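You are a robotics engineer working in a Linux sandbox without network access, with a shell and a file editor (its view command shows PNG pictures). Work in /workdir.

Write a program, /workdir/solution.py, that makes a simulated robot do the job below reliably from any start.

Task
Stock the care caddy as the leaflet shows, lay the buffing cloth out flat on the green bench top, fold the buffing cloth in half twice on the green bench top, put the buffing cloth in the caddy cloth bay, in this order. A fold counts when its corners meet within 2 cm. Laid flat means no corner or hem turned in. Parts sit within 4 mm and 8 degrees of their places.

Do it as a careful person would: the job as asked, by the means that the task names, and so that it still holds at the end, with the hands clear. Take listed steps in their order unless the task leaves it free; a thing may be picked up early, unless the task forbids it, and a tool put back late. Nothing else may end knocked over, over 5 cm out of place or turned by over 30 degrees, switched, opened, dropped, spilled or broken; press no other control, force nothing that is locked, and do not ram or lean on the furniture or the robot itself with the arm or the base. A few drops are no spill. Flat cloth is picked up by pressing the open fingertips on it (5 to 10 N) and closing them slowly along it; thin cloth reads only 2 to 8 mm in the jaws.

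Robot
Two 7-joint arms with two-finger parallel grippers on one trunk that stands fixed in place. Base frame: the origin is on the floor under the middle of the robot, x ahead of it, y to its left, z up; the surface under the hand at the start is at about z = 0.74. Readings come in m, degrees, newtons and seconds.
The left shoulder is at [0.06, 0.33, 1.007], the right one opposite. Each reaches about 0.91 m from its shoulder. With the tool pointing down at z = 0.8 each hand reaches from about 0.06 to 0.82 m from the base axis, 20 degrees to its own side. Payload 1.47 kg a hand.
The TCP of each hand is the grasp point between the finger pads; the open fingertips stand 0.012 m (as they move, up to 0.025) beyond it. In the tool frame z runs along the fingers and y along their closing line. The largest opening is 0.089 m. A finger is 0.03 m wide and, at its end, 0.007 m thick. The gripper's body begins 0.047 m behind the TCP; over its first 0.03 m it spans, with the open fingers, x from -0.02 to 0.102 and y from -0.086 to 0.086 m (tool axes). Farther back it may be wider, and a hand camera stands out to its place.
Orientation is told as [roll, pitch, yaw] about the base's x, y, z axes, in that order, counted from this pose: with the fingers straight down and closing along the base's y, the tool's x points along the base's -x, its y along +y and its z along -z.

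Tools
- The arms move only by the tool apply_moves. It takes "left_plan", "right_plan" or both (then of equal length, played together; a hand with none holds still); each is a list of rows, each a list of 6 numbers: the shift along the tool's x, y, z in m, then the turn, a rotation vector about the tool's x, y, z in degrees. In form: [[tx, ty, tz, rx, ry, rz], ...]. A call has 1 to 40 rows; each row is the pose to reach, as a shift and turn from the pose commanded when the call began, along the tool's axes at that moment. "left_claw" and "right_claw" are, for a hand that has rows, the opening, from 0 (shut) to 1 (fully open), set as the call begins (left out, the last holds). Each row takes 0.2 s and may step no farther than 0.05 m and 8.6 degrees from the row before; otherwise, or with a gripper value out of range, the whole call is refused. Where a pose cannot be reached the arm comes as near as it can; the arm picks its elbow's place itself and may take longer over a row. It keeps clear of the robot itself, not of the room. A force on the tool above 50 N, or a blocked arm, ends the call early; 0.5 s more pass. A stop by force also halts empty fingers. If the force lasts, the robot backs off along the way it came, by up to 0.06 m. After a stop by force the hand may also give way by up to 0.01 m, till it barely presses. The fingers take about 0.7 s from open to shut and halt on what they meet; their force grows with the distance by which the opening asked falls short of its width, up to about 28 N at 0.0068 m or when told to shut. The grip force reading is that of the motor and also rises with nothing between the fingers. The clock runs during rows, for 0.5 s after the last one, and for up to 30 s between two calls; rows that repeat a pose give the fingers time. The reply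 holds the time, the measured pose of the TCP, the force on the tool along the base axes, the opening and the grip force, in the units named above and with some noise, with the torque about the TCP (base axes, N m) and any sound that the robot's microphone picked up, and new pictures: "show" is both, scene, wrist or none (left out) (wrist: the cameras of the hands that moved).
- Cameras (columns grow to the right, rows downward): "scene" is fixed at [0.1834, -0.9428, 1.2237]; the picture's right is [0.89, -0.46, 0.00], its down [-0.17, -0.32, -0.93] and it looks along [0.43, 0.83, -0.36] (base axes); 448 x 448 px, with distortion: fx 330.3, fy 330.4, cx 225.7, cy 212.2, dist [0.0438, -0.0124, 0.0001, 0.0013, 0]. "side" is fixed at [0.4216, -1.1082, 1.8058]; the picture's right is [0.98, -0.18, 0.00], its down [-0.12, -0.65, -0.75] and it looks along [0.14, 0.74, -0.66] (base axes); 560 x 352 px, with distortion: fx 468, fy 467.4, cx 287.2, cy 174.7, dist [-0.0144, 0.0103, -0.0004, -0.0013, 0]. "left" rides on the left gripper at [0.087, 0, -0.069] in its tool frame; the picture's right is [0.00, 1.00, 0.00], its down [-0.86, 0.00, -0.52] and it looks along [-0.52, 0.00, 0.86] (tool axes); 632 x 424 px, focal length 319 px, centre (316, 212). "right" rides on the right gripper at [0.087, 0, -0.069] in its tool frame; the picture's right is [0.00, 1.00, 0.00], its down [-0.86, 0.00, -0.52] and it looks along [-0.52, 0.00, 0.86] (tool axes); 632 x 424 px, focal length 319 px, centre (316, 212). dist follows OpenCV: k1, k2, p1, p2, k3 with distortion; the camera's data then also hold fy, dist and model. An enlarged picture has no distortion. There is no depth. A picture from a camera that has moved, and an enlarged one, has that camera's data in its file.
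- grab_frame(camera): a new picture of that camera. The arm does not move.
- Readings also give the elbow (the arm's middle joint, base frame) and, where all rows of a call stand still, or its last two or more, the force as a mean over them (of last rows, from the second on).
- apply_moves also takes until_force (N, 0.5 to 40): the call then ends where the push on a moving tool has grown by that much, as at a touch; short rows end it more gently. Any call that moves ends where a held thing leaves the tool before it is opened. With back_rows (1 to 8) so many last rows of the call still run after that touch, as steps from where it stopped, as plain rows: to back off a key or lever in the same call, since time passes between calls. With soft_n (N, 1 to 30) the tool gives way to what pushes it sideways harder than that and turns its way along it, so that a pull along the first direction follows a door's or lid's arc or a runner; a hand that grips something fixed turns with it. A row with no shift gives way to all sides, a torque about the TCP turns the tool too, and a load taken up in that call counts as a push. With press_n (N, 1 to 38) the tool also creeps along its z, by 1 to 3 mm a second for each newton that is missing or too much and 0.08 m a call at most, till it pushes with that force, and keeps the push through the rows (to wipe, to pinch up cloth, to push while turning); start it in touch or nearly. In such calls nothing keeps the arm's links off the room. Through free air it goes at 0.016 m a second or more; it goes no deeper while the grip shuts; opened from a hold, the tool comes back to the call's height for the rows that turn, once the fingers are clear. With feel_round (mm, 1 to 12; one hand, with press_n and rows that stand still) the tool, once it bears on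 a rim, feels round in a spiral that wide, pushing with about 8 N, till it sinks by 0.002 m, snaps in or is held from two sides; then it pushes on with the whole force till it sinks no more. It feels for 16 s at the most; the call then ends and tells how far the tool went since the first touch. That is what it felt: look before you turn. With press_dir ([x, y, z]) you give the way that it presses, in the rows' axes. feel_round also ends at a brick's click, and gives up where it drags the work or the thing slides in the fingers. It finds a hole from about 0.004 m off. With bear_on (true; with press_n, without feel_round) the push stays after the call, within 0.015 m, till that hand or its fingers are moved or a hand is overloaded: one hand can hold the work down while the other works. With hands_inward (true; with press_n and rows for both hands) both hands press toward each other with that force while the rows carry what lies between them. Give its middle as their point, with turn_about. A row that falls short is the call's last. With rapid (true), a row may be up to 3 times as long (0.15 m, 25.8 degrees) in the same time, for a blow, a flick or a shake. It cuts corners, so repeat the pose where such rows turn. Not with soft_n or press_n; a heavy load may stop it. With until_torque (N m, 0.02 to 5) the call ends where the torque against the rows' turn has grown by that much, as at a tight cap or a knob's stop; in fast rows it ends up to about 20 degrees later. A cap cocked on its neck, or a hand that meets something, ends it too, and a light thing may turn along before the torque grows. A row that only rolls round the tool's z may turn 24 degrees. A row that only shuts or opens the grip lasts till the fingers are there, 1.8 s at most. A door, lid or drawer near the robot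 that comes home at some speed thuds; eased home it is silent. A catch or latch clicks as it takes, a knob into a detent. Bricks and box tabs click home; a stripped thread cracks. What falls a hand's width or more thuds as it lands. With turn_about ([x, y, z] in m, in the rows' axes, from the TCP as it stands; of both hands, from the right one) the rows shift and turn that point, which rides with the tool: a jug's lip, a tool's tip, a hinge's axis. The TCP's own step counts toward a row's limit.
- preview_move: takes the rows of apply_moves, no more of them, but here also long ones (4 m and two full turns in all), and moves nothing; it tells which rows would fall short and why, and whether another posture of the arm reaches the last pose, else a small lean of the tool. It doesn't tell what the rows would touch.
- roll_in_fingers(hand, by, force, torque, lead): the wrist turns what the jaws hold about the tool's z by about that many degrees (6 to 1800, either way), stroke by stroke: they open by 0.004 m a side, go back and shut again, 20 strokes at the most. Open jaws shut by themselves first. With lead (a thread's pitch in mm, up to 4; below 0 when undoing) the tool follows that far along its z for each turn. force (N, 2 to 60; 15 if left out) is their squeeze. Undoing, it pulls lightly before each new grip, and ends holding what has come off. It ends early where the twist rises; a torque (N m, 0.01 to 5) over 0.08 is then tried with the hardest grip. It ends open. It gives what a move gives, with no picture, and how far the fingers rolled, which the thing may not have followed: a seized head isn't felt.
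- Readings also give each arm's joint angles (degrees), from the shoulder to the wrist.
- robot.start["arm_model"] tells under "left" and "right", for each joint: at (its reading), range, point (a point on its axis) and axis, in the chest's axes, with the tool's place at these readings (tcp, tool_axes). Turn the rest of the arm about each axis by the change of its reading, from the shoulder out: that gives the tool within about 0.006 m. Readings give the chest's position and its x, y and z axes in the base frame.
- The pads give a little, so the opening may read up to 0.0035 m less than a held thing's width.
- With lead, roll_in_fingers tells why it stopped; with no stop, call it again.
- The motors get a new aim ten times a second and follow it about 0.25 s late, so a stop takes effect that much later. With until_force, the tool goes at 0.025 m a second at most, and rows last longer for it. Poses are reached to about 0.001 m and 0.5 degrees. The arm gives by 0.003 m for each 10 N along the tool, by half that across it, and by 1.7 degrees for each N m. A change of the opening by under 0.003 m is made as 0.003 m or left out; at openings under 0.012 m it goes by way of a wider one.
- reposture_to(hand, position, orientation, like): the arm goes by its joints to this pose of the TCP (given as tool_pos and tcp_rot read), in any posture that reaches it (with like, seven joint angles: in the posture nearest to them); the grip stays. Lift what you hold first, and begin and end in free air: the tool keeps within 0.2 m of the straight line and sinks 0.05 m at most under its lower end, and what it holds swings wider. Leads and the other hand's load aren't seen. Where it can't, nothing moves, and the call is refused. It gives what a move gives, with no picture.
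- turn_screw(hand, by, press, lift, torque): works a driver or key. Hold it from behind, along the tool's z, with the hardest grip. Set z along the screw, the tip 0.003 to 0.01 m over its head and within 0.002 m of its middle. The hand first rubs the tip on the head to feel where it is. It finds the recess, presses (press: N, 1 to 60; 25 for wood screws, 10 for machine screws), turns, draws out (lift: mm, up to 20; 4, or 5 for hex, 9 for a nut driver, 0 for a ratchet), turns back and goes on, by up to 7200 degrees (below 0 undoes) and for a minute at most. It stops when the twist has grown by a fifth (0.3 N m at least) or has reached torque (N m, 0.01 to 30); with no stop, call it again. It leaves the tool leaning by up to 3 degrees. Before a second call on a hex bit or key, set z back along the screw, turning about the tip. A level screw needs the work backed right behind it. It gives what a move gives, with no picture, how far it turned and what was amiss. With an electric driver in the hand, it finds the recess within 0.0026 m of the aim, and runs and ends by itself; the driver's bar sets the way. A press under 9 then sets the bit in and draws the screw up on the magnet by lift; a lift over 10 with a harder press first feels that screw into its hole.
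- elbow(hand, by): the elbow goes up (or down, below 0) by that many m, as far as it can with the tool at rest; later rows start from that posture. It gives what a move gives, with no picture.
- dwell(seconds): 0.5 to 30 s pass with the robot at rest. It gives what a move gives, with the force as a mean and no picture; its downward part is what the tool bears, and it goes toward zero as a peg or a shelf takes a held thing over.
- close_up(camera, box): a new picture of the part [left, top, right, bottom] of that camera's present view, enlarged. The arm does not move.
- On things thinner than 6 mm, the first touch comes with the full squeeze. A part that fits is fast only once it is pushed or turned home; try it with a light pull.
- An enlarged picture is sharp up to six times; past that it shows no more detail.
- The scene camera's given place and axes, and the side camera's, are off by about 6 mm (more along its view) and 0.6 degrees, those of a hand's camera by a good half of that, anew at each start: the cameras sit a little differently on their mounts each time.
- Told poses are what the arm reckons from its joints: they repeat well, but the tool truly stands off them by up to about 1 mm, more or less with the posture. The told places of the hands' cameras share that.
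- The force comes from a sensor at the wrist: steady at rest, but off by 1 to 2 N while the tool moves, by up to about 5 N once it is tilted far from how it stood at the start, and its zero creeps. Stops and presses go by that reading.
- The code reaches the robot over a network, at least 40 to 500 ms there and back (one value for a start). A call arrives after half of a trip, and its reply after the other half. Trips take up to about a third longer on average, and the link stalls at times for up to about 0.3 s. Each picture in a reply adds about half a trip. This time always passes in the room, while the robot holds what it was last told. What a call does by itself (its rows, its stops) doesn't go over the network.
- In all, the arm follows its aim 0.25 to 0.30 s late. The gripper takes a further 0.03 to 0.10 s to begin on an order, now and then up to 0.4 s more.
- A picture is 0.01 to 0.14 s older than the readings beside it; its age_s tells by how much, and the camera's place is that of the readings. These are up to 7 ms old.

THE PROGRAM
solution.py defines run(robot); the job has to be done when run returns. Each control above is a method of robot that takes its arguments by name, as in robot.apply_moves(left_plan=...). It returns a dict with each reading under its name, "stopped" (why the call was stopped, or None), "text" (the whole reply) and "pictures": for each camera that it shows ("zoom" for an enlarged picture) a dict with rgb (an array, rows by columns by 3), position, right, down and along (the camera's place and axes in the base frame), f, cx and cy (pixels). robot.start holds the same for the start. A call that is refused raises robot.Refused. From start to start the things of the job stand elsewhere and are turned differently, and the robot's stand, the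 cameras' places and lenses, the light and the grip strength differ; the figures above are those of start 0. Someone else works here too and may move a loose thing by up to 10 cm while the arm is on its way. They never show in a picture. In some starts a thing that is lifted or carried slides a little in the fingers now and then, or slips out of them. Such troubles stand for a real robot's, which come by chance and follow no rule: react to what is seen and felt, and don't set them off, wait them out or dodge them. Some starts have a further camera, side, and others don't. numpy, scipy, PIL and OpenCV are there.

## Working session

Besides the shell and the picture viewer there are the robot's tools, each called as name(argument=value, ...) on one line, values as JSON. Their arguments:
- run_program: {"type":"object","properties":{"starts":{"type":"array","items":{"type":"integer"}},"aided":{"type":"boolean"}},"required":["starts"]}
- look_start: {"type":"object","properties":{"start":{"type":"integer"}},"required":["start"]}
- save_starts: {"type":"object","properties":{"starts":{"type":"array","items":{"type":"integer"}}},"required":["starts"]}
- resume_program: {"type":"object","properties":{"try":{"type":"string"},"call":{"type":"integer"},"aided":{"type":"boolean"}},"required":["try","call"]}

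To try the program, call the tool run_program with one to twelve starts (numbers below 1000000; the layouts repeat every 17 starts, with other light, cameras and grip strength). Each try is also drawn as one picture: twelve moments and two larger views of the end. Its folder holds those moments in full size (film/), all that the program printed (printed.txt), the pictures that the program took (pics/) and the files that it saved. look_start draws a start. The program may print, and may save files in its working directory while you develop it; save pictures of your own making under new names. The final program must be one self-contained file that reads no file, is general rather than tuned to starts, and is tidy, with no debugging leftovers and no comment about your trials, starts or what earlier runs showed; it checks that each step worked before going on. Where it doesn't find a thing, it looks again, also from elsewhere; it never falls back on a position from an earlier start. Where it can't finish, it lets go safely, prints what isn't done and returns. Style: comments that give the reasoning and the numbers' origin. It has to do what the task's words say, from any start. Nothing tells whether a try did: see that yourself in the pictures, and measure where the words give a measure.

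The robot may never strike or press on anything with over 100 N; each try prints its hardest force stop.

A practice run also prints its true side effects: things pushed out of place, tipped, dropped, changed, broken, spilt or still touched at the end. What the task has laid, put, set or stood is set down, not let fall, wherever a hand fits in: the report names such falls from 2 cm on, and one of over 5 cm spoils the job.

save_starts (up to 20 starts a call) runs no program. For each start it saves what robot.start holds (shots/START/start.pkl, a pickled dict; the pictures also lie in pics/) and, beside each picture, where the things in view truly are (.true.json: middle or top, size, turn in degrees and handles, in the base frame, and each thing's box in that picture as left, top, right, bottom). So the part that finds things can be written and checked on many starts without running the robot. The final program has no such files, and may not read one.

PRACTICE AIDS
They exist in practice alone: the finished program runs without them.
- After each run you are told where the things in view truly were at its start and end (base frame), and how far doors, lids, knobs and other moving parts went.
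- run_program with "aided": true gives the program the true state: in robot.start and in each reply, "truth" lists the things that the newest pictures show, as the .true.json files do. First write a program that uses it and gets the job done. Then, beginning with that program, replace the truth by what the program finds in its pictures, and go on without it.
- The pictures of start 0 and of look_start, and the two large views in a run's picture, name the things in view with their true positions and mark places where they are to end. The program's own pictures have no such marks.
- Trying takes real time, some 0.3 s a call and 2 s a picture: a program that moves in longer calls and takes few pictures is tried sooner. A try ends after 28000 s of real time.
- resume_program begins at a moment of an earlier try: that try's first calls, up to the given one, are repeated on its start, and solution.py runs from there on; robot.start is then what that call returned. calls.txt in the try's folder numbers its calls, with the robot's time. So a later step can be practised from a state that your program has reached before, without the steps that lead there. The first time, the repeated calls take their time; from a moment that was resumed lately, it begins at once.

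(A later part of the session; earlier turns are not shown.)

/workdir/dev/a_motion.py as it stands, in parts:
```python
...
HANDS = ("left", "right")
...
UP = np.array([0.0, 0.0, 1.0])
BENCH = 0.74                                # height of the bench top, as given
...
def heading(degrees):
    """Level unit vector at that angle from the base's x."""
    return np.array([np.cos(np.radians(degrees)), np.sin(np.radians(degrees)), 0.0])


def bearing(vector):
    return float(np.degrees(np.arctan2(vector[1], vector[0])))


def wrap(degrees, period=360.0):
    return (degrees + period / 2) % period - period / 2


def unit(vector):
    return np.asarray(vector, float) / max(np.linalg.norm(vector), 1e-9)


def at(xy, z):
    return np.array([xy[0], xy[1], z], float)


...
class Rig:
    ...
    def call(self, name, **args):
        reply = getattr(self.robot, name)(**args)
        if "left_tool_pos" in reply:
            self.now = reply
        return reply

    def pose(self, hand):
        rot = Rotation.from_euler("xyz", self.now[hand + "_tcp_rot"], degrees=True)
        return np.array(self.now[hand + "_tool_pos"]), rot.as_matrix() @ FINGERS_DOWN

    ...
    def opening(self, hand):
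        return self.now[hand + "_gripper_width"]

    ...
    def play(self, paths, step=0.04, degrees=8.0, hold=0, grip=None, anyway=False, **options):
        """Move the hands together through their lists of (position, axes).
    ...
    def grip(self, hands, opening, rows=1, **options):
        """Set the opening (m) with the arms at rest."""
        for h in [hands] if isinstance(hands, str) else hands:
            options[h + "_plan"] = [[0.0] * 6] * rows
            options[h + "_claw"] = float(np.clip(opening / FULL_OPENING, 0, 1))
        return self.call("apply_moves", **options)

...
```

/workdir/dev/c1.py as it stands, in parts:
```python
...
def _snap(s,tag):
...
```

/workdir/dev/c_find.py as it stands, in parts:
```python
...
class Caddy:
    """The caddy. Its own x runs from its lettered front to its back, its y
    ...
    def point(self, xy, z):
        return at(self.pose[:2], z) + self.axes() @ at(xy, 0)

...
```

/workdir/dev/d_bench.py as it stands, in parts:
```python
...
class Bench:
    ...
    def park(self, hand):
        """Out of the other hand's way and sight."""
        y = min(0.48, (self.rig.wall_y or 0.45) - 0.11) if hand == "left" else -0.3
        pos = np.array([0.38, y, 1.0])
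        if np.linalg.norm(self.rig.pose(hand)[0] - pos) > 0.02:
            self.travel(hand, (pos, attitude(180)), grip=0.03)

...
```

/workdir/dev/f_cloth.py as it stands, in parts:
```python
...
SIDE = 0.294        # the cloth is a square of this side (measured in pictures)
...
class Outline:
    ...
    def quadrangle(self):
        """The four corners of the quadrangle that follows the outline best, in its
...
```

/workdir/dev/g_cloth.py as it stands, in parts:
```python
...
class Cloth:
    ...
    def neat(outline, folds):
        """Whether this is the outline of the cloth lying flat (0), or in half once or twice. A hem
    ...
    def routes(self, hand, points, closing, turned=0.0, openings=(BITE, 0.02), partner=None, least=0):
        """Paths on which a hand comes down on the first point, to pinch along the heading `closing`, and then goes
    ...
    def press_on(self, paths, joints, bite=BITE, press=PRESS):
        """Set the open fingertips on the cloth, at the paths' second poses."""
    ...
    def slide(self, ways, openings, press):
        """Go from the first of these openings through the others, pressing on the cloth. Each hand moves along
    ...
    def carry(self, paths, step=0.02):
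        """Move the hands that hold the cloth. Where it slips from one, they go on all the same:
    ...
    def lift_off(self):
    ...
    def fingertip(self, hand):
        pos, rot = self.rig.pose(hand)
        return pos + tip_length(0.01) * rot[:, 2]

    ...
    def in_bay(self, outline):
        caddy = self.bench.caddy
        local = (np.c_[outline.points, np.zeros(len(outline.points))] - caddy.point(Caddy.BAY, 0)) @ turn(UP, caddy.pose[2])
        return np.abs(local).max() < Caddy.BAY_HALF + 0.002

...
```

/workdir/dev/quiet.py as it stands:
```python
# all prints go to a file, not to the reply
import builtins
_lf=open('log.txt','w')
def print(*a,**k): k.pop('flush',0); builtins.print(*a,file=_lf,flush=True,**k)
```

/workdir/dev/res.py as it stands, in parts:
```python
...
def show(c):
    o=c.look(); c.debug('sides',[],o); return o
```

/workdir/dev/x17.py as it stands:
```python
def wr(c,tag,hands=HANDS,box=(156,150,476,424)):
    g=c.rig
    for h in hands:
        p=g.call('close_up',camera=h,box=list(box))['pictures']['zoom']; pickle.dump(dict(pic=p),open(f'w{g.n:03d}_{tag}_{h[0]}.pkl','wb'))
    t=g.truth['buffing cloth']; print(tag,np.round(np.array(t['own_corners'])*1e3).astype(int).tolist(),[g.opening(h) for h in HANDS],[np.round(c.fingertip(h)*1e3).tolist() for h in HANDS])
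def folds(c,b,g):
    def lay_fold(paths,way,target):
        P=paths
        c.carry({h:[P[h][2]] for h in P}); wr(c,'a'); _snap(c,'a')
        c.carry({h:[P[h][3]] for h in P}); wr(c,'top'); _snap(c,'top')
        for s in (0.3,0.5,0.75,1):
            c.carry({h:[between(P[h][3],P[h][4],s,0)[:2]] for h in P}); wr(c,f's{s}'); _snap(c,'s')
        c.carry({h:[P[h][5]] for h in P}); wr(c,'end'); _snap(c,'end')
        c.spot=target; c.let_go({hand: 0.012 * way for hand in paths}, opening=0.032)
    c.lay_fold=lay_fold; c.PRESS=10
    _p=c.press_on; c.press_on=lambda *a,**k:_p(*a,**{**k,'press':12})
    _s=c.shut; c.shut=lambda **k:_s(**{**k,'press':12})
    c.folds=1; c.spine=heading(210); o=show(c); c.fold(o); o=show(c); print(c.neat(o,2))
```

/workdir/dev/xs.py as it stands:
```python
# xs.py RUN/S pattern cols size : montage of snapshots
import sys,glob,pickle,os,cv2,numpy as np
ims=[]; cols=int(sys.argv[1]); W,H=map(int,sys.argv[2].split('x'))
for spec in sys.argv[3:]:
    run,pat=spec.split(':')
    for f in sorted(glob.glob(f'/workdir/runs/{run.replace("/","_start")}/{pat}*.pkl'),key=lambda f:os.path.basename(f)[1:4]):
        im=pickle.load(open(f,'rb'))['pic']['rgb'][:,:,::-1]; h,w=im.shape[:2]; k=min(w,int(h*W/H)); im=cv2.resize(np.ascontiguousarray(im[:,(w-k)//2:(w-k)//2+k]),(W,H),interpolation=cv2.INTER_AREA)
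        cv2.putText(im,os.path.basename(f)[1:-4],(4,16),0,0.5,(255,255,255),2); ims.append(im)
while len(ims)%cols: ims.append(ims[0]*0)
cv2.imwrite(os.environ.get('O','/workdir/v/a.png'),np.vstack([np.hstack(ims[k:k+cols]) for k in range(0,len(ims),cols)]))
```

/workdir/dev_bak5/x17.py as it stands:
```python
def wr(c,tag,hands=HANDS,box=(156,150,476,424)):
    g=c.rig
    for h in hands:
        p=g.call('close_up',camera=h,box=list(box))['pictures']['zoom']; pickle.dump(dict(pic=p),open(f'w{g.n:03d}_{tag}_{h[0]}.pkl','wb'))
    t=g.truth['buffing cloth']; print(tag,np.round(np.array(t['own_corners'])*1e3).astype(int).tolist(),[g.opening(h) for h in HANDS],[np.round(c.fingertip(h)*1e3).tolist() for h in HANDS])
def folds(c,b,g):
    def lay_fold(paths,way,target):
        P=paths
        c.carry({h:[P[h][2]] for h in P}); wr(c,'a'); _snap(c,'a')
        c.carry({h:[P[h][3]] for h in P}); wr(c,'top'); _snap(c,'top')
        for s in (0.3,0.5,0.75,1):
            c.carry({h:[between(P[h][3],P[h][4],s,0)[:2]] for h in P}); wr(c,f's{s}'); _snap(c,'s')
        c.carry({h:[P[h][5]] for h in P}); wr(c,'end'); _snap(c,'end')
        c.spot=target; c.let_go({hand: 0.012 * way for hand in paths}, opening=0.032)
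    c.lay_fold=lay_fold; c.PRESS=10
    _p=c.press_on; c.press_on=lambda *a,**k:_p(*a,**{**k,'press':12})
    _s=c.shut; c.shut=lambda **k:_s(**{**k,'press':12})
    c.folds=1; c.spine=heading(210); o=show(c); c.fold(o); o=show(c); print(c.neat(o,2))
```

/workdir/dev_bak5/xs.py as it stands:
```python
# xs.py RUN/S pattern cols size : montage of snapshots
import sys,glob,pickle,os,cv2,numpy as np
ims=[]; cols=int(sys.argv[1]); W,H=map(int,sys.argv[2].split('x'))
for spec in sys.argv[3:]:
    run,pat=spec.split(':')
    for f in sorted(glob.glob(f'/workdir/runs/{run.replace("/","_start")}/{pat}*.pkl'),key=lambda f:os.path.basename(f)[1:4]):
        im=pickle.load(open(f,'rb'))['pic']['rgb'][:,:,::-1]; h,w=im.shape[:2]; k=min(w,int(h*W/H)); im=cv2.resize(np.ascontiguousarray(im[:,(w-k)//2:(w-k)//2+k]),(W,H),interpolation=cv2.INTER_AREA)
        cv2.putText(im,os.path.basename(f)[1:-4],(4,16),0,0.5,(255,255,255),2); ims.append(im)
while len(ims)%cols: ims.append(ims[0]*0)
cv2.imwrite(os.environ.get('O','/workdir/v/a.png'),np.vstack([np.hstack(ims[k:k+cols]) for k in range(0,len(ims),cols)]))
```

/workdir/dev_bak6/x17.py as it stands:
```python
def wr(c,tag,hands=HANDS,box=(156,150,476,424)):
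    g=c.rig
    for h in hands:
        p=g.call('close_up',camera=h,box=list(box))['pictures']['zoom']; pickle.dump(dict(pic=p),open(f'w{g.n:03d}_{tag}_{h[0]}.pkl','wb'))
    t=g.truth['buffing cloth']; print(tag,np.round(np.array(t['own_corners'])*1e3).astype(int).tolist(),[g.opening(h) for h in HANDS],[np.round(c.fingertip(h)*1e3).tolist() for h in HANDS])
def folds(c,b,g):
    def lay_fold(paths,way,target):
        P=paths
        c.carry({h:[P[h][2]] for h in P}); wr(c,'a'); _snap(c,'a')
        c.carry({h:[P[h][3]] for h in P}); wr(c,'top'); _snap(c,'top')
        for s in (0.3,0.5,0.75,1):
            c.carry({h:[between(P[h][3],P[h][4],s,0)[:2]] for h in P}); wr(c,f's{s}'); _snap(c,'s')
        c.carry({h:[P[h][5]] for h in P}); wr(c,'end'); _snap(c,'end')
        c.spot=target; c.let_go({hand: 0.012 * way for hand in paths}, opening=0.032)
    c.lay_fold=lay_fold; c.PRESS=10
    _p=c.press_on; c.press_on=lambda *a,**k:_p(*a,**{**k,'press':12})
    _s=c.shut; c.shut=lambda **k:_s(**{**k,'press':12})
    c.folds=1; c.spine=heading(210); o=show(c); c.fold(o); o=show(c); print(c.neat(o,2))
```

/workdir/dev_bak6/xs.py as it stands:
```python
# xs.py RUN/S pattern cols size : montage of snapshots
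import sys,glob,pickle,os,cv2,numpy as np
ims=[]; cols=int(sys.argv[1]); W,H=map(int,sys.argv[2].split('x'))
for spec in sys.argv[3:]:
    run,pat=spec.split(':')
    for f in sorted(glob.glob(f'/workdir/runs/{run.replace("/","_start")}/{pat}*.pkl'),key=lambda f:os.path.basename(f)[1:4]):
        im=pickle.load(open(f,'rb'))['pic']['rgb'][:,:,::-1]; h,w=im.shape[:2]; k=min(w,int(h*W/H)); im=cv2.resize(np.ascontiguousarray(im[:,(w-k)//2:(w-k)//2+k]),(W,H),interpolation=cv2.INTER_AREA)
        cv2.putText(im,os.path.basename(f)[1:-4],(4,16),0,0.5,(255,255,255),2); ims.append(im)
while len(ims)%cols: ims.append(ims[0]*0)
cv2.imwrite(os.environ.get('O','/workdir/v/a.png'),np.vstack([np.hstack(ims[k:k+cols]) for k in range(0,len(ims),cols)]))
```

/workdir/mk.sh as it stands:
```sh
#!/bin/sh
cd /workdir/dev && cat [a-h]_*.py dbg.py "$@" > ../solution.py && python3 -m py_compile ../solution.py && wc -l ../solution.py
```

View /workdir/v/a.png

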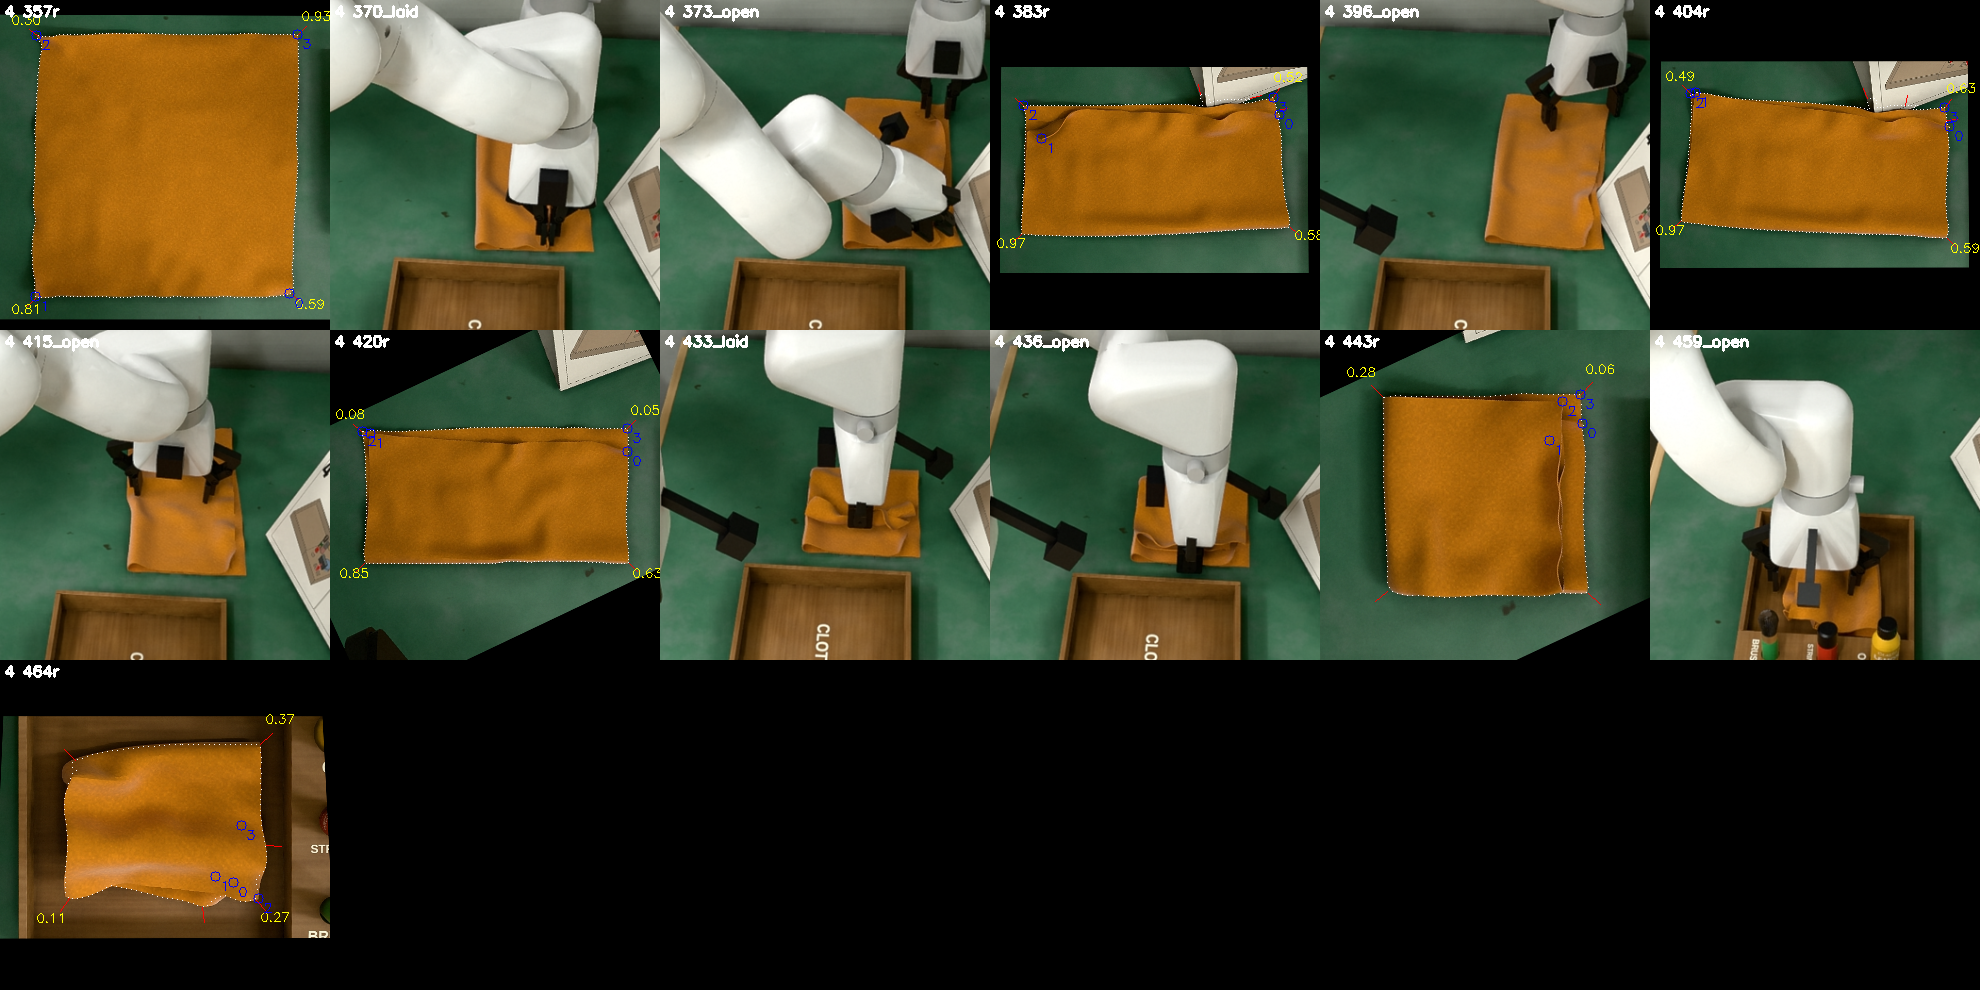

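```bash
cd /workdir && cat dev/x19.py | cut -c1-220; echo ------; cat dev/x18.py | cut -c1-220 | head -60; ls runs | tail -32 | tr '\n' ' '; for r in runs/04[4-7]*; do echo $r; head -1 $r/log.txt; grep LOOK $r/log.txt | cut -c1-220 | tail -3; done
```

```text
def wr(c,tag,hands=HANDS,box=(106,100,526,424),snap=True):
    g=c.rig
    for h in hands:
        p=g.call('close_up',camera=h,box=list(box))['pictures']['zoom']; pickle.dump(dict(pic=p),open(f'w{g.n:03d}_{tag}_{h[0]}.pkl','wb'))
    t=g.truth['buffing cloth']; print(tag,np.round(np.array(t['own_corners'])*1e3).astype(int).tolist(),[g.opening(h) for h in hands],[np.round(c.fingertip(h)*1e3,1).tolist() for h in hands],[g.now[h+'_wrist_force'] for 
    if snap: _snap(c,tag)
def straddle(inner,out,rot,op,rise):
    th=np.arcsin(rise/(op+0.007)); R=turn(unit(np.cross(UP,out)),th)@rot; y=R[:,1]*np.sign(R[:,1]@out)
    return inner+op/2*y-tip_length(op)*R[:,2],R
def scoop(c,h,s,out,rot,bite,press,rise):
    g=c.rig; P=straddle(s+rise*UP,out,rot,bite,rise)
    g.go(h,P[0]+0.004*UP,P[1],step=0.02); g.go(h,*P,step=0.005,until_force=3); g.grip(h,bite,rows=4,press_n=press); c.holding=[h]
    dz=g.pose(h)[0][2]-P[0][2]; print('dz',dz,P[1][:,2]); wr(c,'p',[h],snap=False)
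    for op in np.linspace(bite,0.008,4)[1:]:
        g.play({h:[straddle(s+(rise+dz)*UP,out,rot,op,rise)]},grip=op,hold=1,press_n=press,anyway=True); wr(c,'s',[h],snap=False)
    g.grip(c.holding,0.0,rows=3,press_n=press)
def away(c,b,g,face=30,B=0.035,rise=0.005):
    c.folds=2; c.spot=np.array([0.554,0.062,BENCH]); o=show(c); q=o.quadrangle()[0]; m=(q+np.roll(q,1,0))/2; b.park('right')
    i=np.argmax((m-o.centre)@heading(face)); out=unit(np.cross(q[i]-q[i-1],UP)); bite=B+0.008
    p=at(m[i]-(B-bite/2)*out,BENCH); s=at(m[i]-B*out,BENCH); T=b.caddy.point(Caddy.BAY,Caddy.BAY_FLOOR); L=SIDE/2-B
    for way,h in itertools.product((0,180),HANDS[::-1]):
        w=heading(way); e=T+(SIDE/4-B)*w
        pts=[p,at(s-0.06*out,0.90),at(e-(L+0.01)*w,0.90),e-(L+0.005)*w+(L+0.01)*UP,e-0.05*w+0.06*UP,e+0.012*UP]
        plan=c.plan({h:c.routes(h,pts,bearing(out),wrap(way-bearing(out)))})
        if plan: break
    print(way,h); P=plan[0][h]; b.travel(h,P[0],grip=bite); g.swing_elbow(h,plan[1][h]); g.go(h,P[1][0]+0.02*UP,P[1][1])
    scoop(c,h,s,out,P[1][1],bite,5,rise); wr(c,'shut',[h])
    for i in range(2,7): c.carry({h:[P[i]]}); wr(c,f'c{i}',[h]*(i in (2,6)))
    opened=0.008
    for op in (0.02,0.035):
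        g.go(h,g.pose(h)[0]+(op-opened)/2*w,grip=op,hold=1,press_n=4,anyway=True); opened=op; wr(c,'op',[h],snap=False)
    c.lift_off(); c.spot=T; o=show(c); print(c.neat(o,2),c.in_bay(o))
------
def wr(c,tag,hands=HANDS,box=(106,100,526,424),snap=True):
    g=c.rig
    for h in hands:
        p=g.call('close_up',camera=h,box=list(box))['pictures']['zoom']; pickle.dump(dict(pic=p),open(f'w{g.n:03d}_{tag}_{h[0]}.pkl','wb'))
    t=g.truth['buffing cloth']; print(tag,np.round(np.array(t['own_corners'])*1e3).astype(int).tolist(),[g.opening(h) for h in hands],[np.round(c.fingertip(h)*1e3).tolist() for h in hands])
    if snap: _snap(c,tag)
def scoop(c,out,bite,press):
    g=c.rig; n=int(np.ceil(bite/0.012)); ops=np.linspace(bite,0,n+1)
    for a,op in zip(ops,ops[1:]):
        g.play({h:[(g.pose(h)[0]-(a-op)/2*out,g.pose(h)[1])] for h in c.holding},grip=op,hold=1,press_n=press,anyway=True)
    g.grip(c.holding,0.0,rows=2,press_n=press)
def folds(c,b,g):
    c.folds=1; o=show(c); q=o.quadrangle()[0]; m=(q+np.roll(q,1,0))/2; b.park('right')
    ends=sorted(max((m[0::2],m[1::2]),key=lambda e:np.linalg.norm(e[0]-e[1])),key=lambda p:-p[1]); w=unit(ends[1]-ends[0]); B=0.035; bite=B+0.008
    p=at(ends[0]+(B-bite/2)*w,BENCH); s=at(ends[0]+B*w,BENCH); e=at(ends[1]-B*w,BENCH)
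    pts=[p,s+0.004*UP,s+0.35*(e-s)+0.08*UP,s+0.65*(e-s)+0.08*UP,e+0.012*UP]
    plan=c.plan({'left':c.routes('left',pts,bearing(w))}); c.press_on(*plan,bite=bite,press=5); P=plan[0]['left']
    scoop(c,-w,bite,5); wr(c,'shut',['left'])
    for i in (3,4,5): c.carry({'left':[P[i]]}); wr(c,f'c{i}',['left'])
    pos,rot=g.pose('left'); g.go('left',pos+0.0*w,grip=0.02,hold=2); wr(c,'open',['left'])
    g.go('left',pos+0.055*w-0.004*UP,step=0.01); wr(c,'on',['left']); c.lift_off()
    c.folds=2; c.spot=(ends[1]-0.07*w); o=show(c); print(c.neat(o,2))
036_start12 036_start13 036_start15 036_start2 036_start3 036_start4 036_start5 036_start6 036_start7 037_start2 038_start7 039_start7 040_start2 041_start2 042_start2 043_start2 044_start2 045_start2 046_start2 047_start2 048_start0 048_start1 048_start10 048_start12 048_start13 048_start15 048_start2 048_start3 048_start4 048_start5 048_start6 048_start7 runs/044_start2
away 01:27:02
runs/045_start2
away 01:27:41
#5 t=368 LOOK folds=2 open=0.25 whole=True sides [149, 147, 149, 148] stray 9 mid [554, 62] truth [[655, 43, 741], [655, 44, 748], [654, 52, 745], [647, 50, 753]] 0.27 0.76
#46 t=408 LOOK folds=2 open=0.25 whole=True sides [55, 181, 160, 233] stray 43 mid [574, -111] truth [[584, 16, 743], [623, -209, 748], [644, -198, 750], [641, -200, 756]] 0.26 0.804
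runs/046_start2
away 01:30:32
#5 t=368 LOOK folds=2 open=0.25 whole=True sides [149, 147, 149, 148] stray 9 mid [554, 62] truth [[655, 43, 741], [655, 44, 748], [654, 52, 745], [647, 50, 753]] 0.27 0.76
#49 t=414 LOOK folds=2 open=0.22 whole=True sides [178, 201, 79, 132] stray 49 mid [571, -130] truth [[610, -63, 758], [619, -207, 749], [647, -198, 747], [648, -197, 750]] 0.24 0.818
runs/047_start2
away 01:33:30
#5 t=368 LOOK folds=2 open=0.25 whole=True sides [149, 147, 149, 148] stray 9 mid [554, 62] truth [[655, 43, 741], [655, 44, 748], [654, 52, 745], [647, 50, 753]] 0.27 0.76
#46 t=412 LOOK folds=2 open=0.20 whole=True sides [104, 152, 132, 138] stray 17 mid [574, -138] truth [[590, -70, 747], [605, -64, 747], [599, -57, 748], [609, -58, 747]] 0.2 0.785
```

```bash
cd /workdir && tail -n +6 dev/x17.py | cut -c1-240 | head -50; for r in runs/04[0-3]*; do echo $r; head -1 $r/log.txt; grep LOOK $r/log.txt | cut -c1-220 | tail -3; done; grep -h "folds=1" runs/048_start{0,2,3,5,7,10,12,13,15}/log.txt | cut -c1-200 | awk 'NR<=14'
```

```text
def folds(c,b,g):
    def lay_fold(paths,way,target):
        P=paths
        c.carry({h:[P[h][2]] for h in P}); wr(c,'a'); _snap(c,'a')
        c.carry({h:[P[h][3]] for h in P}); wr(c,'top'); _snap(c,'top')
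        for s in (0.3,0.5,0.75,1):
            c.carry({h:[between(P[h][3],P[h][4],s,0)[:2]] for h in P}); wr(c,f's{s}'); _snap(c,'s')
        c.carry({h:[P[h][5]] for h in P}); wr(c,'end'); _snap(c,'end')
        c.spot=target; c.let_go({hand: 0.012 * way for hand in paths}, opening=0.032)
    c.lay_fold=lay_fold; c.PRESS=10
    _p=c.press_on; c.press_on=lambda *a,**k:_p(*a,**{**k,'press':12})
    _s=c.shut; c.shut=lambda **k:_s(**{**k,'press':12})
    c.folds=1; c.spine=heading(210); o=show(c); c.fold(o); o=show(c); print(c.neat(o,2))
runs/040_start2
folds 01:12:27
#4 t=326 LOOK folds=1 open=0.50 whole=True sides [150, 293, 145, 295] stray 6 mid [500, 149] truth [[634, 54, 742], [633, 57, 748], [490, 309, 742], [485, 307, 741]] 0.5 0.755
#28 t=367 LOOK folds=1 open=0.50 whole=True sides [150, 290, 146, 298] stray 12 mid [499, 150] truth [[635, 58, 742], [633, 60, 748], [493, 306, 741], [479, 309, 742]] 0.5 0.756
runs/041_start2
folds 01:14:03
#4 t=326 LOOK folds=1 open=0.50 whole=True sides [150, 293, 146, 295] stray 6 mid [500, 149] truth [[634, 54, 742], [633, 57, 748], [490, 309, 742], [485, 307, 741]] 0.5 0.755
#30 t=372 LOOK folds=2 open=0.26 whole=True sides [161, 141, 147, 160] stray 9 mid [493, 147] truth [[518, 250, 741], [533, 222, 741], [514, 238, 743], [492, 239, 745]] 0.27 0.76
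#52 t=406 LOOK folds=2 open=0.30 whole=True sides [224, 237, 142, 127] stray 48 mid [575, -103] truth [[522, 9, 741], [646, -61, 747], [656, -68, 747], [509, 3, 777]] 0.31 0.8
runs/042_start2
folds 01:17:58
#4 t=326 LOOK folds=1 open=0.50 whole=True sides [150, 293, 146, 295] stray 6 mid [500, 149] truth [[634, 54, 742], [633, 57, 748], [490, 309, 742], [485, 307, 741]] 0.5 0.755
#57 t=383 LOOK folds=2 open=0.26 whole=True sides [159, 140, 143, 162] stray 9 mid [495, 148] truth [[521, 251, 741], [525, 211, 741], [520, 239, 743], [495, 241, 745]] 0.27 0.761
runs/043_start2
folds 01:21:54
#4 t=326 LOOK folds=1 open=0.50 whole=True sides [150, 293, 145, 295] stray 6 mid [500, 149] truth [[634, 54, 742], [633, 57, 748], [490, 309, 742], [485, 307, 741]] 0.5 0.755
#41 t=364 LOOK folds=2 open=0.25 whole=True sides [150, 147, 149, 148] stray 9 mid [554, 62] truth [[655, 43, 741], [655, 44, 748], [654, 52, 745], [647, 50, 753]] 0.27 0.76
#322 t=658 LOOK folds=1 open=0.52 whole=True sides [147, 303, 158, 292] stray 9 mid [574, 144] truth [[664, 11, 741], [587, 13, 765], [616, 292, 758], [625, 292, 759]] 0.52 0.765
#345 t=706 LOOK folds=1 open=0.51 whole=True sides [146, 293, 158, 289] stray 10 mid [574, 161] truth [[664, 26, 741], [577, 43, 750], [613, 307, 758], [623, 306, 759]] 0.51 0.762
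#208 t=348 LOOK folds=1 open=0.51 whole=True sides [148, 303, 148, 292] stray 6 mid [622, 164] truth [[699, 25, 743], [635, 12, 747], [633, 307, 749], [696, 310, 747]] 0.51 0.754
#418 t=875 LOOK folds=1 open=0.48 whole=True sides [302, 146, 285, 140] stray 8 mid [592, 213] truth [[596, 69, 756], [651, 67, 741], [680, 341, 741], [607, 350, 744]] 0.49 0.759
#439 t=913 LOOK folds=1 open=0.48 whole=True sides [301, 147, 278, 141] stray 10 mid [589, 194] truth [[596, 53, 758], [652, 51, 741], [673, 325, 741], [604, 331, 745]] 0.49 0.758
#460 t=953 LOOK folds=1 open=0.48 whole=True sides [294, 138, 286, 148] stray 7 mid [599, 204] truth [[593, 63, 753], [653, 53, 741], [687, 335, 741], [672, 333, 766]] 0.49 0.766
#293 t=470 LOOK folds=1 open=0.50 whole=True sides [299, 146, 296, 146] stray 10 mid [514, 207] truth [[585, 69, 741], [523, 64, 749], [532, 350, 757], [587, 354, 741]] 0.5 0.757
#382 t=725 LOOK folds=1 open=0.49 whole=True sides [302, 145, 282, 147] stray 4 mid [630, 272] truth [[705, 413, 744], [702, 130, 750], [666, 140, 762], [676, 400, 764]] 0.49 0.764
#502 t=980 LOOK folds=1 open=0.48 whole=True sides [300, 147, 283, 139] stray 15 mid [734, 205] truth [[768, 64, 744], [725, 333, 746], [815, 342, 741], [803, 70, 749]] 0.49 0.758
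#285 t=544 LOOK folds=1 open=0.49 whole=True sides [291, 148, 297, 142] stray 9 mid [353, 359] truth [[317, 216, 762], [253, 233, 736], [306, 515, 741], [353, 495, 749]] 0.5 0.767
#309 t=581 LOOK folds=1 open=0.50 whole=True sides [290, 147, 299, 147] stray 11 mid [352, 341] truth [[313, 197, 762], [250, 215, 735], [309, 498, 741], [345, 475, 758]] 0.5 0.765
#330 t=614 LOOK folds=1 open=0.49 whole=True sides [289, 148, 294, 145] stray 12 mid [349, 329] truth [[312, 185, 762], [249, 203, 735], [307, 486, 741], [342, 460, 759]] 0.5 0.765
#350 t=645 LOOK folds=1 open=0.49 whole=True sides [289, 147, 290, 147] stray 12 mid [351, 327] truth [[311, 185, 762], [250, 203, 735], [308, 483, 741], [347, 459, 756]] 0.49 0.765
#370 t=677 LOOK folds=1 open=0.49 whole=True sides [286, 146, 291, 148] stray 13 mid [351, 326] truth [[311, 185, 762], [250, 203, 735], [316, 483, 741], [347, 459, 757]] 0.49 0.765
```

```bash
cd /workdir && python3 dev/xs.py 6 330x220 "047/2:w" "043/2:w"
```

```text
(no output)
```

View /workdir/v/a.png

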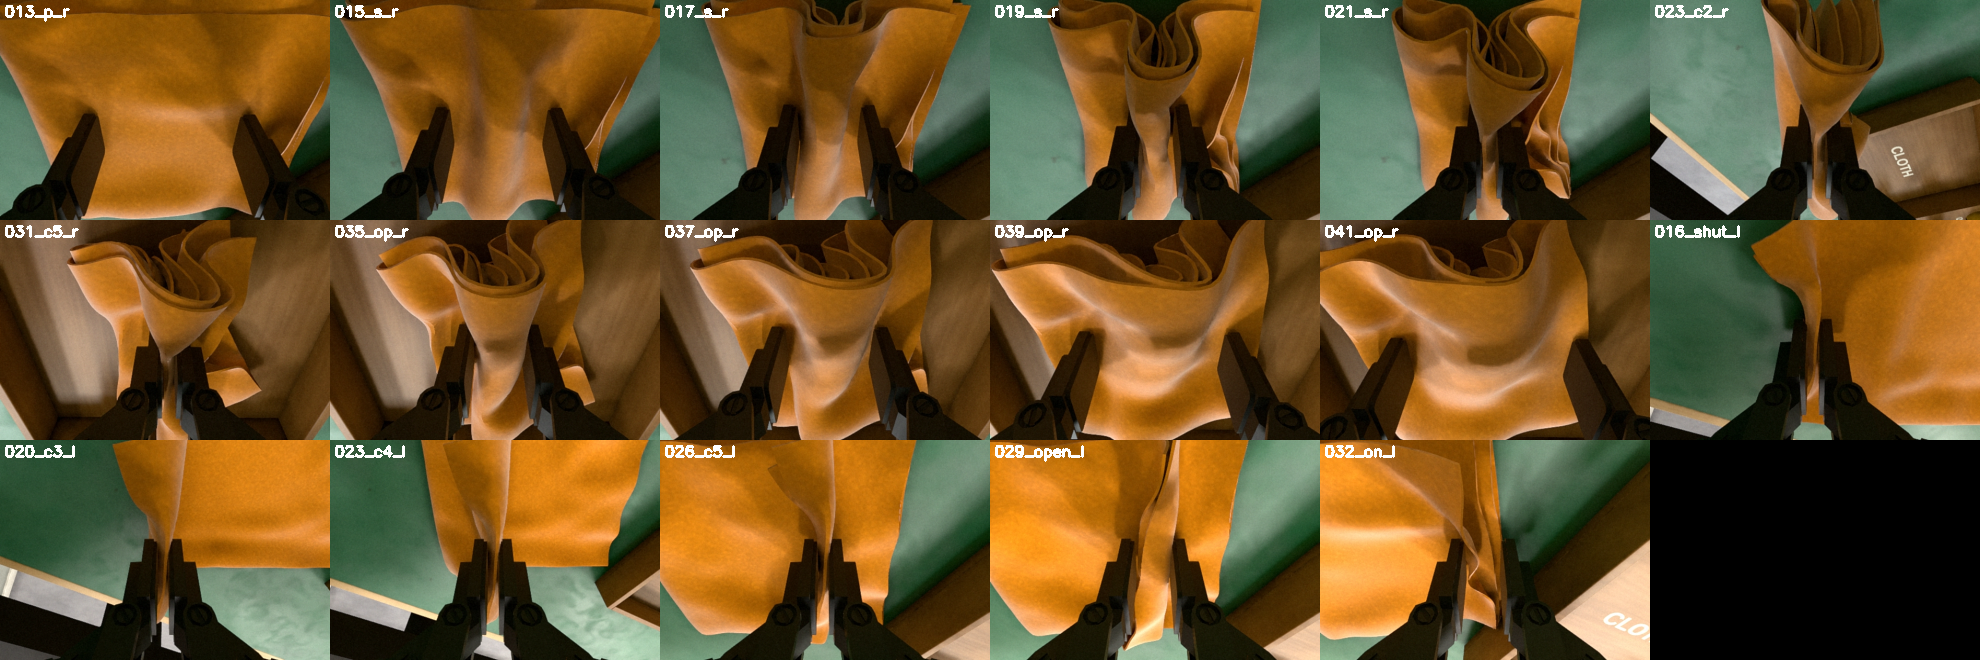

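```bash
cd /workdir && grep -n "def " dev_bak6/g_cloth.py | tr '\n' ' '; sed -n '/def let_go/,/def set_down/p;/def fold_points/,/def put_away/p' dev_bak6/g_cloth.py | cut -c1-200; grep -h "folds=1" runs/03[0-6]_*/log.txt | cut -c1-200 | head -12
```

```text
6:def fingertips(point, rot): 26:    def __init__(self, bench): 42:    def viewpoint(self, spot): 54:    def outline(self, view, z): 61:    def look(self): 84:    def neat(outline, folds): 95:    def reach(self, hand, point, yaw, partner=None, least=0): 110:    def routes(self, hand, points, closing, turned=0.0, partner=None, least=0): 124:    def clear(self, pose): 129:    def plan(self, routes): 139:    def press_on(self, paths, joints, bite=BITE, press=PRESS): 144:        def bring(order): 159:    def shut(self, layers=1, press=PRESS): 174:    def held(self, layers=1, hands=None): 177:    def carry(self, paths, step=0.02): 192:    def let_go(self, shifts=None, opening=BITE, **options): 204:    def lift_off(self): 216:    def set_down(self): 228:    def fingertip(self, hand): 233:    def pairs(self, outline): 250:    def tries(self, a, b): 253:    def lay_points(self, pinches, way, travel, ironed): 271:    def lay_plan(self, outline, tips, askew, way, travel, ironed): 290:    def lay_out(self, outline): 313:    def stretch_and_lay(self, paths, way, ironed): 317:        def widened(by): 337:    def iron(self, way): 351:    def wipe_plan(self, strokes): 356:    def wipe(self, strokes, plan, press=5): 370:    def trail(self, outline, points, press=PRESS): 392:    def hang_points(point, aside, target, way): 400:    def lay_fold(self, paths, way, target): 406:    def fold(self, outline): 440:    def put_away(self, outline): 468:    def in_bay(self, outline): 474:    def stow(self):     def let_go(self, shifts=None, opening=BITE,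 **options):
        """Open the hands, shifting each by its vector meanwhile, and lift them off."""
        rig, hands = self.rig, self.holding
        self.debug("laid", hands)
        poses = {hand: rig.pose(hand) for hand in hands}
        if options:
            rig.grip(hands, 0.0, rows=3, **options)
            poses = {hand: rig.pose(hand) for hand in hands}
        rig.play({hand: [(pos + (shifts[hand] if shifts else 0), rot)] for hand, (pos, rot) in poses.items()},
                 step=0.008, grip=opening, hold=1, anyway=True, **options)
        self.lift_off()

    def lift_off(self):
        rig, hands, self.holding = self.rig, self.holding, []
        self.debug("open", hands)
        paths = {}
        for hand in hands:
            # A wrist at full stretch cannot rise; leaning the fingers outward brings it nearer.
            pos, rot = rig.pose(hand)
            lean = np.clip(np.radians(55) - rig.joints()[hand][3], 0, 0.2)
            paths[hand] = [(pos + 0.05 * UP, turn(unit(np.cross(pos - rig.chain[hand].shoulder, UP)), lean) @ rot)]
        rig.play(paths, step=0.02, anyway=True)
        self.debug("up", hands)

    def set_down(self):
#4 t=325 LOOK folds=1 open=0.50 whole=True sides [148, 296, 148, 295] stray 8 mid [456, 159] truth [[390, 306, 743], [391, 11, 741], [385, 15, 742], [389, 306, 745]] 0.51 0.754
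#84 t=486 LOOK folds=1 open=0.47 whole=True sides [146, 290, 130, 296] stray 8 mid [465, 158] truth [[388, 297, 746], [402, 10, 741], [400, 13, 742], [391, 286, 745]] 0.47 0.76
#245 t=539 LOOK folds=1 open=0.48 whole=True sides [148, 289, 137, 296] stray 8 mid [440, 135] truth [[504, -15, 741], [503, -9, 743], [506, 280, 742], [503, 283, 741]] 0.48 0.765
#388 t=907 LOOK folds=1 open=0.50 whole=True sides [149, 293, 145, 302] stray 7 mid [530, 135] truth [[601, 284, 741], [601, -6, 741], [598, -18, 741], [598, 280, 741]] 0.5 0.752
#305 t=521 LOOK folds=1 open=0.50 whole=True sides [148, 294, 143, 300] stray 4 mid [427, 185] truth [[495, 34, 741], [497, 41, 747], [498, 334, 746], [496, 332, 742]] 0.49 0.754
#196 t=316 LOOK folds=1 open=0.49 whole=True sides [146, 291, 143, 296] stray 9 mid [484, 136] truth [[549, -14, 742], [551, -11, 747], [555, 280, 742], [552, 281, 741]] 0.48 0.765
```

```bash
cd /workdir && sed -n 390,439p dev_bak6/g_cloth.py | cut -c1-200; grep -h "folds=2" runs/03[0-6]_*/log.txt | cut -c1-200 | head -12
```

```text
    # -- folding ----------------------------------------------------------------------
    @staticmethod
    def hang_points(point, aside, target, way):
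        """Where the fingertips go that have pinched a fold at the point: up, till both halves hang free, and
        along `way` till these lie round the target. The hand is `aside` of the fold's middle, and has 0.02 m in its jaws."""
        end = target + aside + way * (SIDE / 4 - 0.02)
        start = end - way * (SIDE / 2 + 0.01)
        return [point, at(point, BENCH + 0.12), at(start, max(target[2] + SIDE / 2 + 0.008, BENCH + SIDE / 2 + 0.01)),
                end - 0.04 * way + 0.028 * UP, end + 0.01 * UP]

    def lay_fold(self, paths, way, target):
        self.carry({hand: path[2:] for hand, path in paths.items()})
        self.spot = target
        # Going on a little as they open, the fingers tip the fold over forward.
        self.let_go({hand: 0.012 * way for hand in paths}, opening=0.032)

    def fold(self, outline):
        """Both hands pinch up a middle line at its ends, so that the halves fall together.

        The arms only go together with the left hand 15 to 135 degrees from straight ahead of the right. So the first
        fold is laid askew, and the line across it comes within that range. There the hands stand close, and lean apart."""
        target = np.array([self.near + 0.125, self.right + 0.18, BENCH])
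        corners = outline.quadrangle()[0]
        middles = (corners + np.roll(corners, 1, 0)) / 2
        lines = [sorted(middles[i::2], key=lambda p: -p @ heading(75 - 30 * self.folds)) for i in (0, 1)]
        if self.folds:
            lines, inset = [min(lines, key=lambda ends: np.linalg.norm(ends[0] - ends[1]))], 0.013
            options = itertools.product(((20, 20), (15, 15), (5, 25), (0, 35)), (35, 60, 20), (90, -90))
        else:
            lines, inset = sorted(lines, key=lambda ends: ends[1][1] - ends[0][1]), 0.016
            options = itertools.product([(0, 0)], (120, 112, 105), (90, -90))
        for (left, right), (leans, laid, aside) in itertools.product(lines, options):
            line, half, way = bearing(left - right), np.linalg.norm(left - right) / 2 - inset, heading(laid + aside)
            # The half that comes to lie on top has 6 mm farther to go round a second fold.
            middle = at((left + right) / 2 - 0.003 * self.folds * heading(line + aside), BENCH)
            routes = {}
            for hand, side, lean in zip(HANDS, (1, -1), leans):
                points = self.hang_points(middle + side * half * heading(line), side * (half - 0.002) * heading(laid), target, way)
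                routes[hand] = self.routes(hand, points, line + 90, laid - line, *(line + 90 + 90 * side, lean) * self.folds)
            plan = self.plan(routes)
            if plan is not None:
                self.debug("fold", [], np.array([*leans, line, laid, aside]) / 1e3)
                self.press_on(*plan, bite=self.variant("bite", self.BITE))
                # Along the first fold one layer in the jaws brings the other with it.
                if self.shut(layers={hand: 1 + self.folds * (side * self.spine @ heading(line) < 0) for hand, side in zip(HANDS, (1, -1))}):
                    self.folds, self.spine = self.folds + 1, way
                    self.lay_fold(plan[0], way, target)
                return
        raise Failed("the hands cannot get at the cloth's middle line")
```

```bash
cd /workdir && cp -r dev dev_bak7 && cat > dev/x21.py <<'EOF'
def wr(c,tag,hands=HANDS,box=(106,100,526,424),snap=True):
    g=c.rig
    for h in hands:
        p=g.call('close_up',camera=h,box=list(box))['pictures']['zoom']; pickle.dump(dict(pic=p),open(f'w{g.n:03d}_{tag}_{h[0]}.pkl','wb'))
    t=g.truth['buffing cloth']; print(tag,np.round(np.array(t['own_corners'])*1e3).astype(int).tolist(),[g.opening(h) for h in hands],[np.round(c.fingertip(h)*1e3).tolist() for h in hands])
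    if snap: _snap(c,tag)
SNAP=()
def away(c,b,g,face=120,taken=0.04,flip=FLIP):
    c.folds=2; c.spot=np.array([0.554,0.062,BENCH]); o=show(c); q=o.quadrangle()[0]; m=(q+np.roll(q,1,0))/2; b.park('right')
    i=np.argmax((m-o.centre)@heading(face)); out=unit(np.cross(q[i]-q[i-1],UP)); bite=taken+0.008
    s=at(m[i]-taken*out,BENCH); p=s+bite/2*out; T=b.caddy.point(Caddy.BAY,Caddy.BAY_FLOOR); L=SIDE/2-taken
    for way,h in itertools.product(np.degrees(b.caddy.pose[2])+np.array((270,180,0) if flip else (180,0,270)),HANDS[::-1]):
        w=heading(way); e=T+(SIDE/4-taken)*w
        pts=[p,at(s-0.04*out,BENCH+0.06),at(s-0.07*out,BENCH+0.16),at(e-(L+0.04)*w,BENCH+0.16),e-0.03*w+0.035*UP,e+0.014*UP,e+(taken+0.005)*w+0.012*UP]
        plan=c.plan({h:c.routes(h,pts,bearing(out),wrap(way-bearing(out)+180*flip))})
        if plan: break
    print(way,h); P=plan[0][h]; c.press_on(*plan,bite=bite,press=5); wr(c,'p',[h],snap=False)
    c.slide({h:-out},np.linspace(bite,0,5),5); g.grip(h,0,rows=4,press_n=5); wr(c,'shut',[h])
    for i in range(2,7): c.carry({h:[P[i]]}); wr(c,f'c{i}',[h]*(i in (3,5,6)))
    g.grip(h,0.025,rows=3); wr(c,'op',[h],snap=False)
    g.play({h:P[-1:]},step=0.01,anyway=True); wr(c,'on',[h])
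    c.lift_off(); c.spot=T; o=show(c); print(c.neat(o,2),c.in_bay(o))
EOF
echo "FLIP=1" > dev/v.py; python3 dev/mkres.py 043/2@246=away && ./mk.sh quiet.py r1.py c1.py res.py v.py x21.py
```

```text
[(364.0, 'away')]
2496 ../solution.py
```

resume_program(try="043_start2", call=246, aided=true)

```text
start 2: the program ran to its end; ended at 412 s after 44 calls; force stops 0; side effects: none; picture: runs/049_start2/film.png
truly, at the start (base frame, m): guitar polish bottle middle [0.354, -0.129, 0.796], turned 0.0 degrees; lemon oil bottle middle [0.486, 0.029, 0.789], turned -49.0 degrees; fret paste tin middle [0.429, -0.204, 0.753], turned -172.0 degrees; string cleaner stick middle [0.405, -0.314, 0.78], turned -56.0 degrees; fret eraser middle [0.359, 0.0, 0.754], turned -66.0 degrees; dusting brush middle [0.546, 0.051, 0.79], turned -124.0 degrees; buffing cloth middle [0.515, 0.221, 0.758], its own corners [[0.478, 0.229, 0.741], [0.504, 0.122, 0.741], [0.451, 0.195, 0.745], [0.596, 0.329, 0.741]], 23% lying open; green bench top top [0.727, 0.035, 0.74], turned 90.0 degrees; caddy cloth bay top [0.582, -0.136, 0.746], turned 90.0 degrees; care caddy middle [0.582, -0.202, 0.757], turned -90.0 degrees
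truly, at the end (base frame, m): guitar polish bottle middle [0.648, -0.329, 0.804], turned -5.0 degrees; lemon oil bottle middle [0.649, -0.261, 0.797], turned 7.0 degrees; fret paste tin middle [0.582, -0.329, 0.775], turned -93.0 degrees; string cleaner stick middle [0.586, -0.261, 0.788], turned -54.0 degrees; fret eraser middle [0.516, -0.328, 0.774], turned -90.0 degrees; dusting brush middle [0.521, -0.259, 0.798], turned -124.0 degrees; buffing cloth middle [0.588, -0.139, 0.753], its own corners [[0.641, -0.047, 0.748], [0.643, -0.047, 0.747], [0.646, -0.06, 0.747], [0.643, -0.079, 0.747]], 26% lying open; green bench top top [0.727, 0.035, 0.74], turned 90.0 degrees; caddy cloth bay top [0.582, -0.136, 0.746], turned 90.0 degrees; care caddy middle [0.582, -0.202, 0.757], turned -90.0 degrees
```

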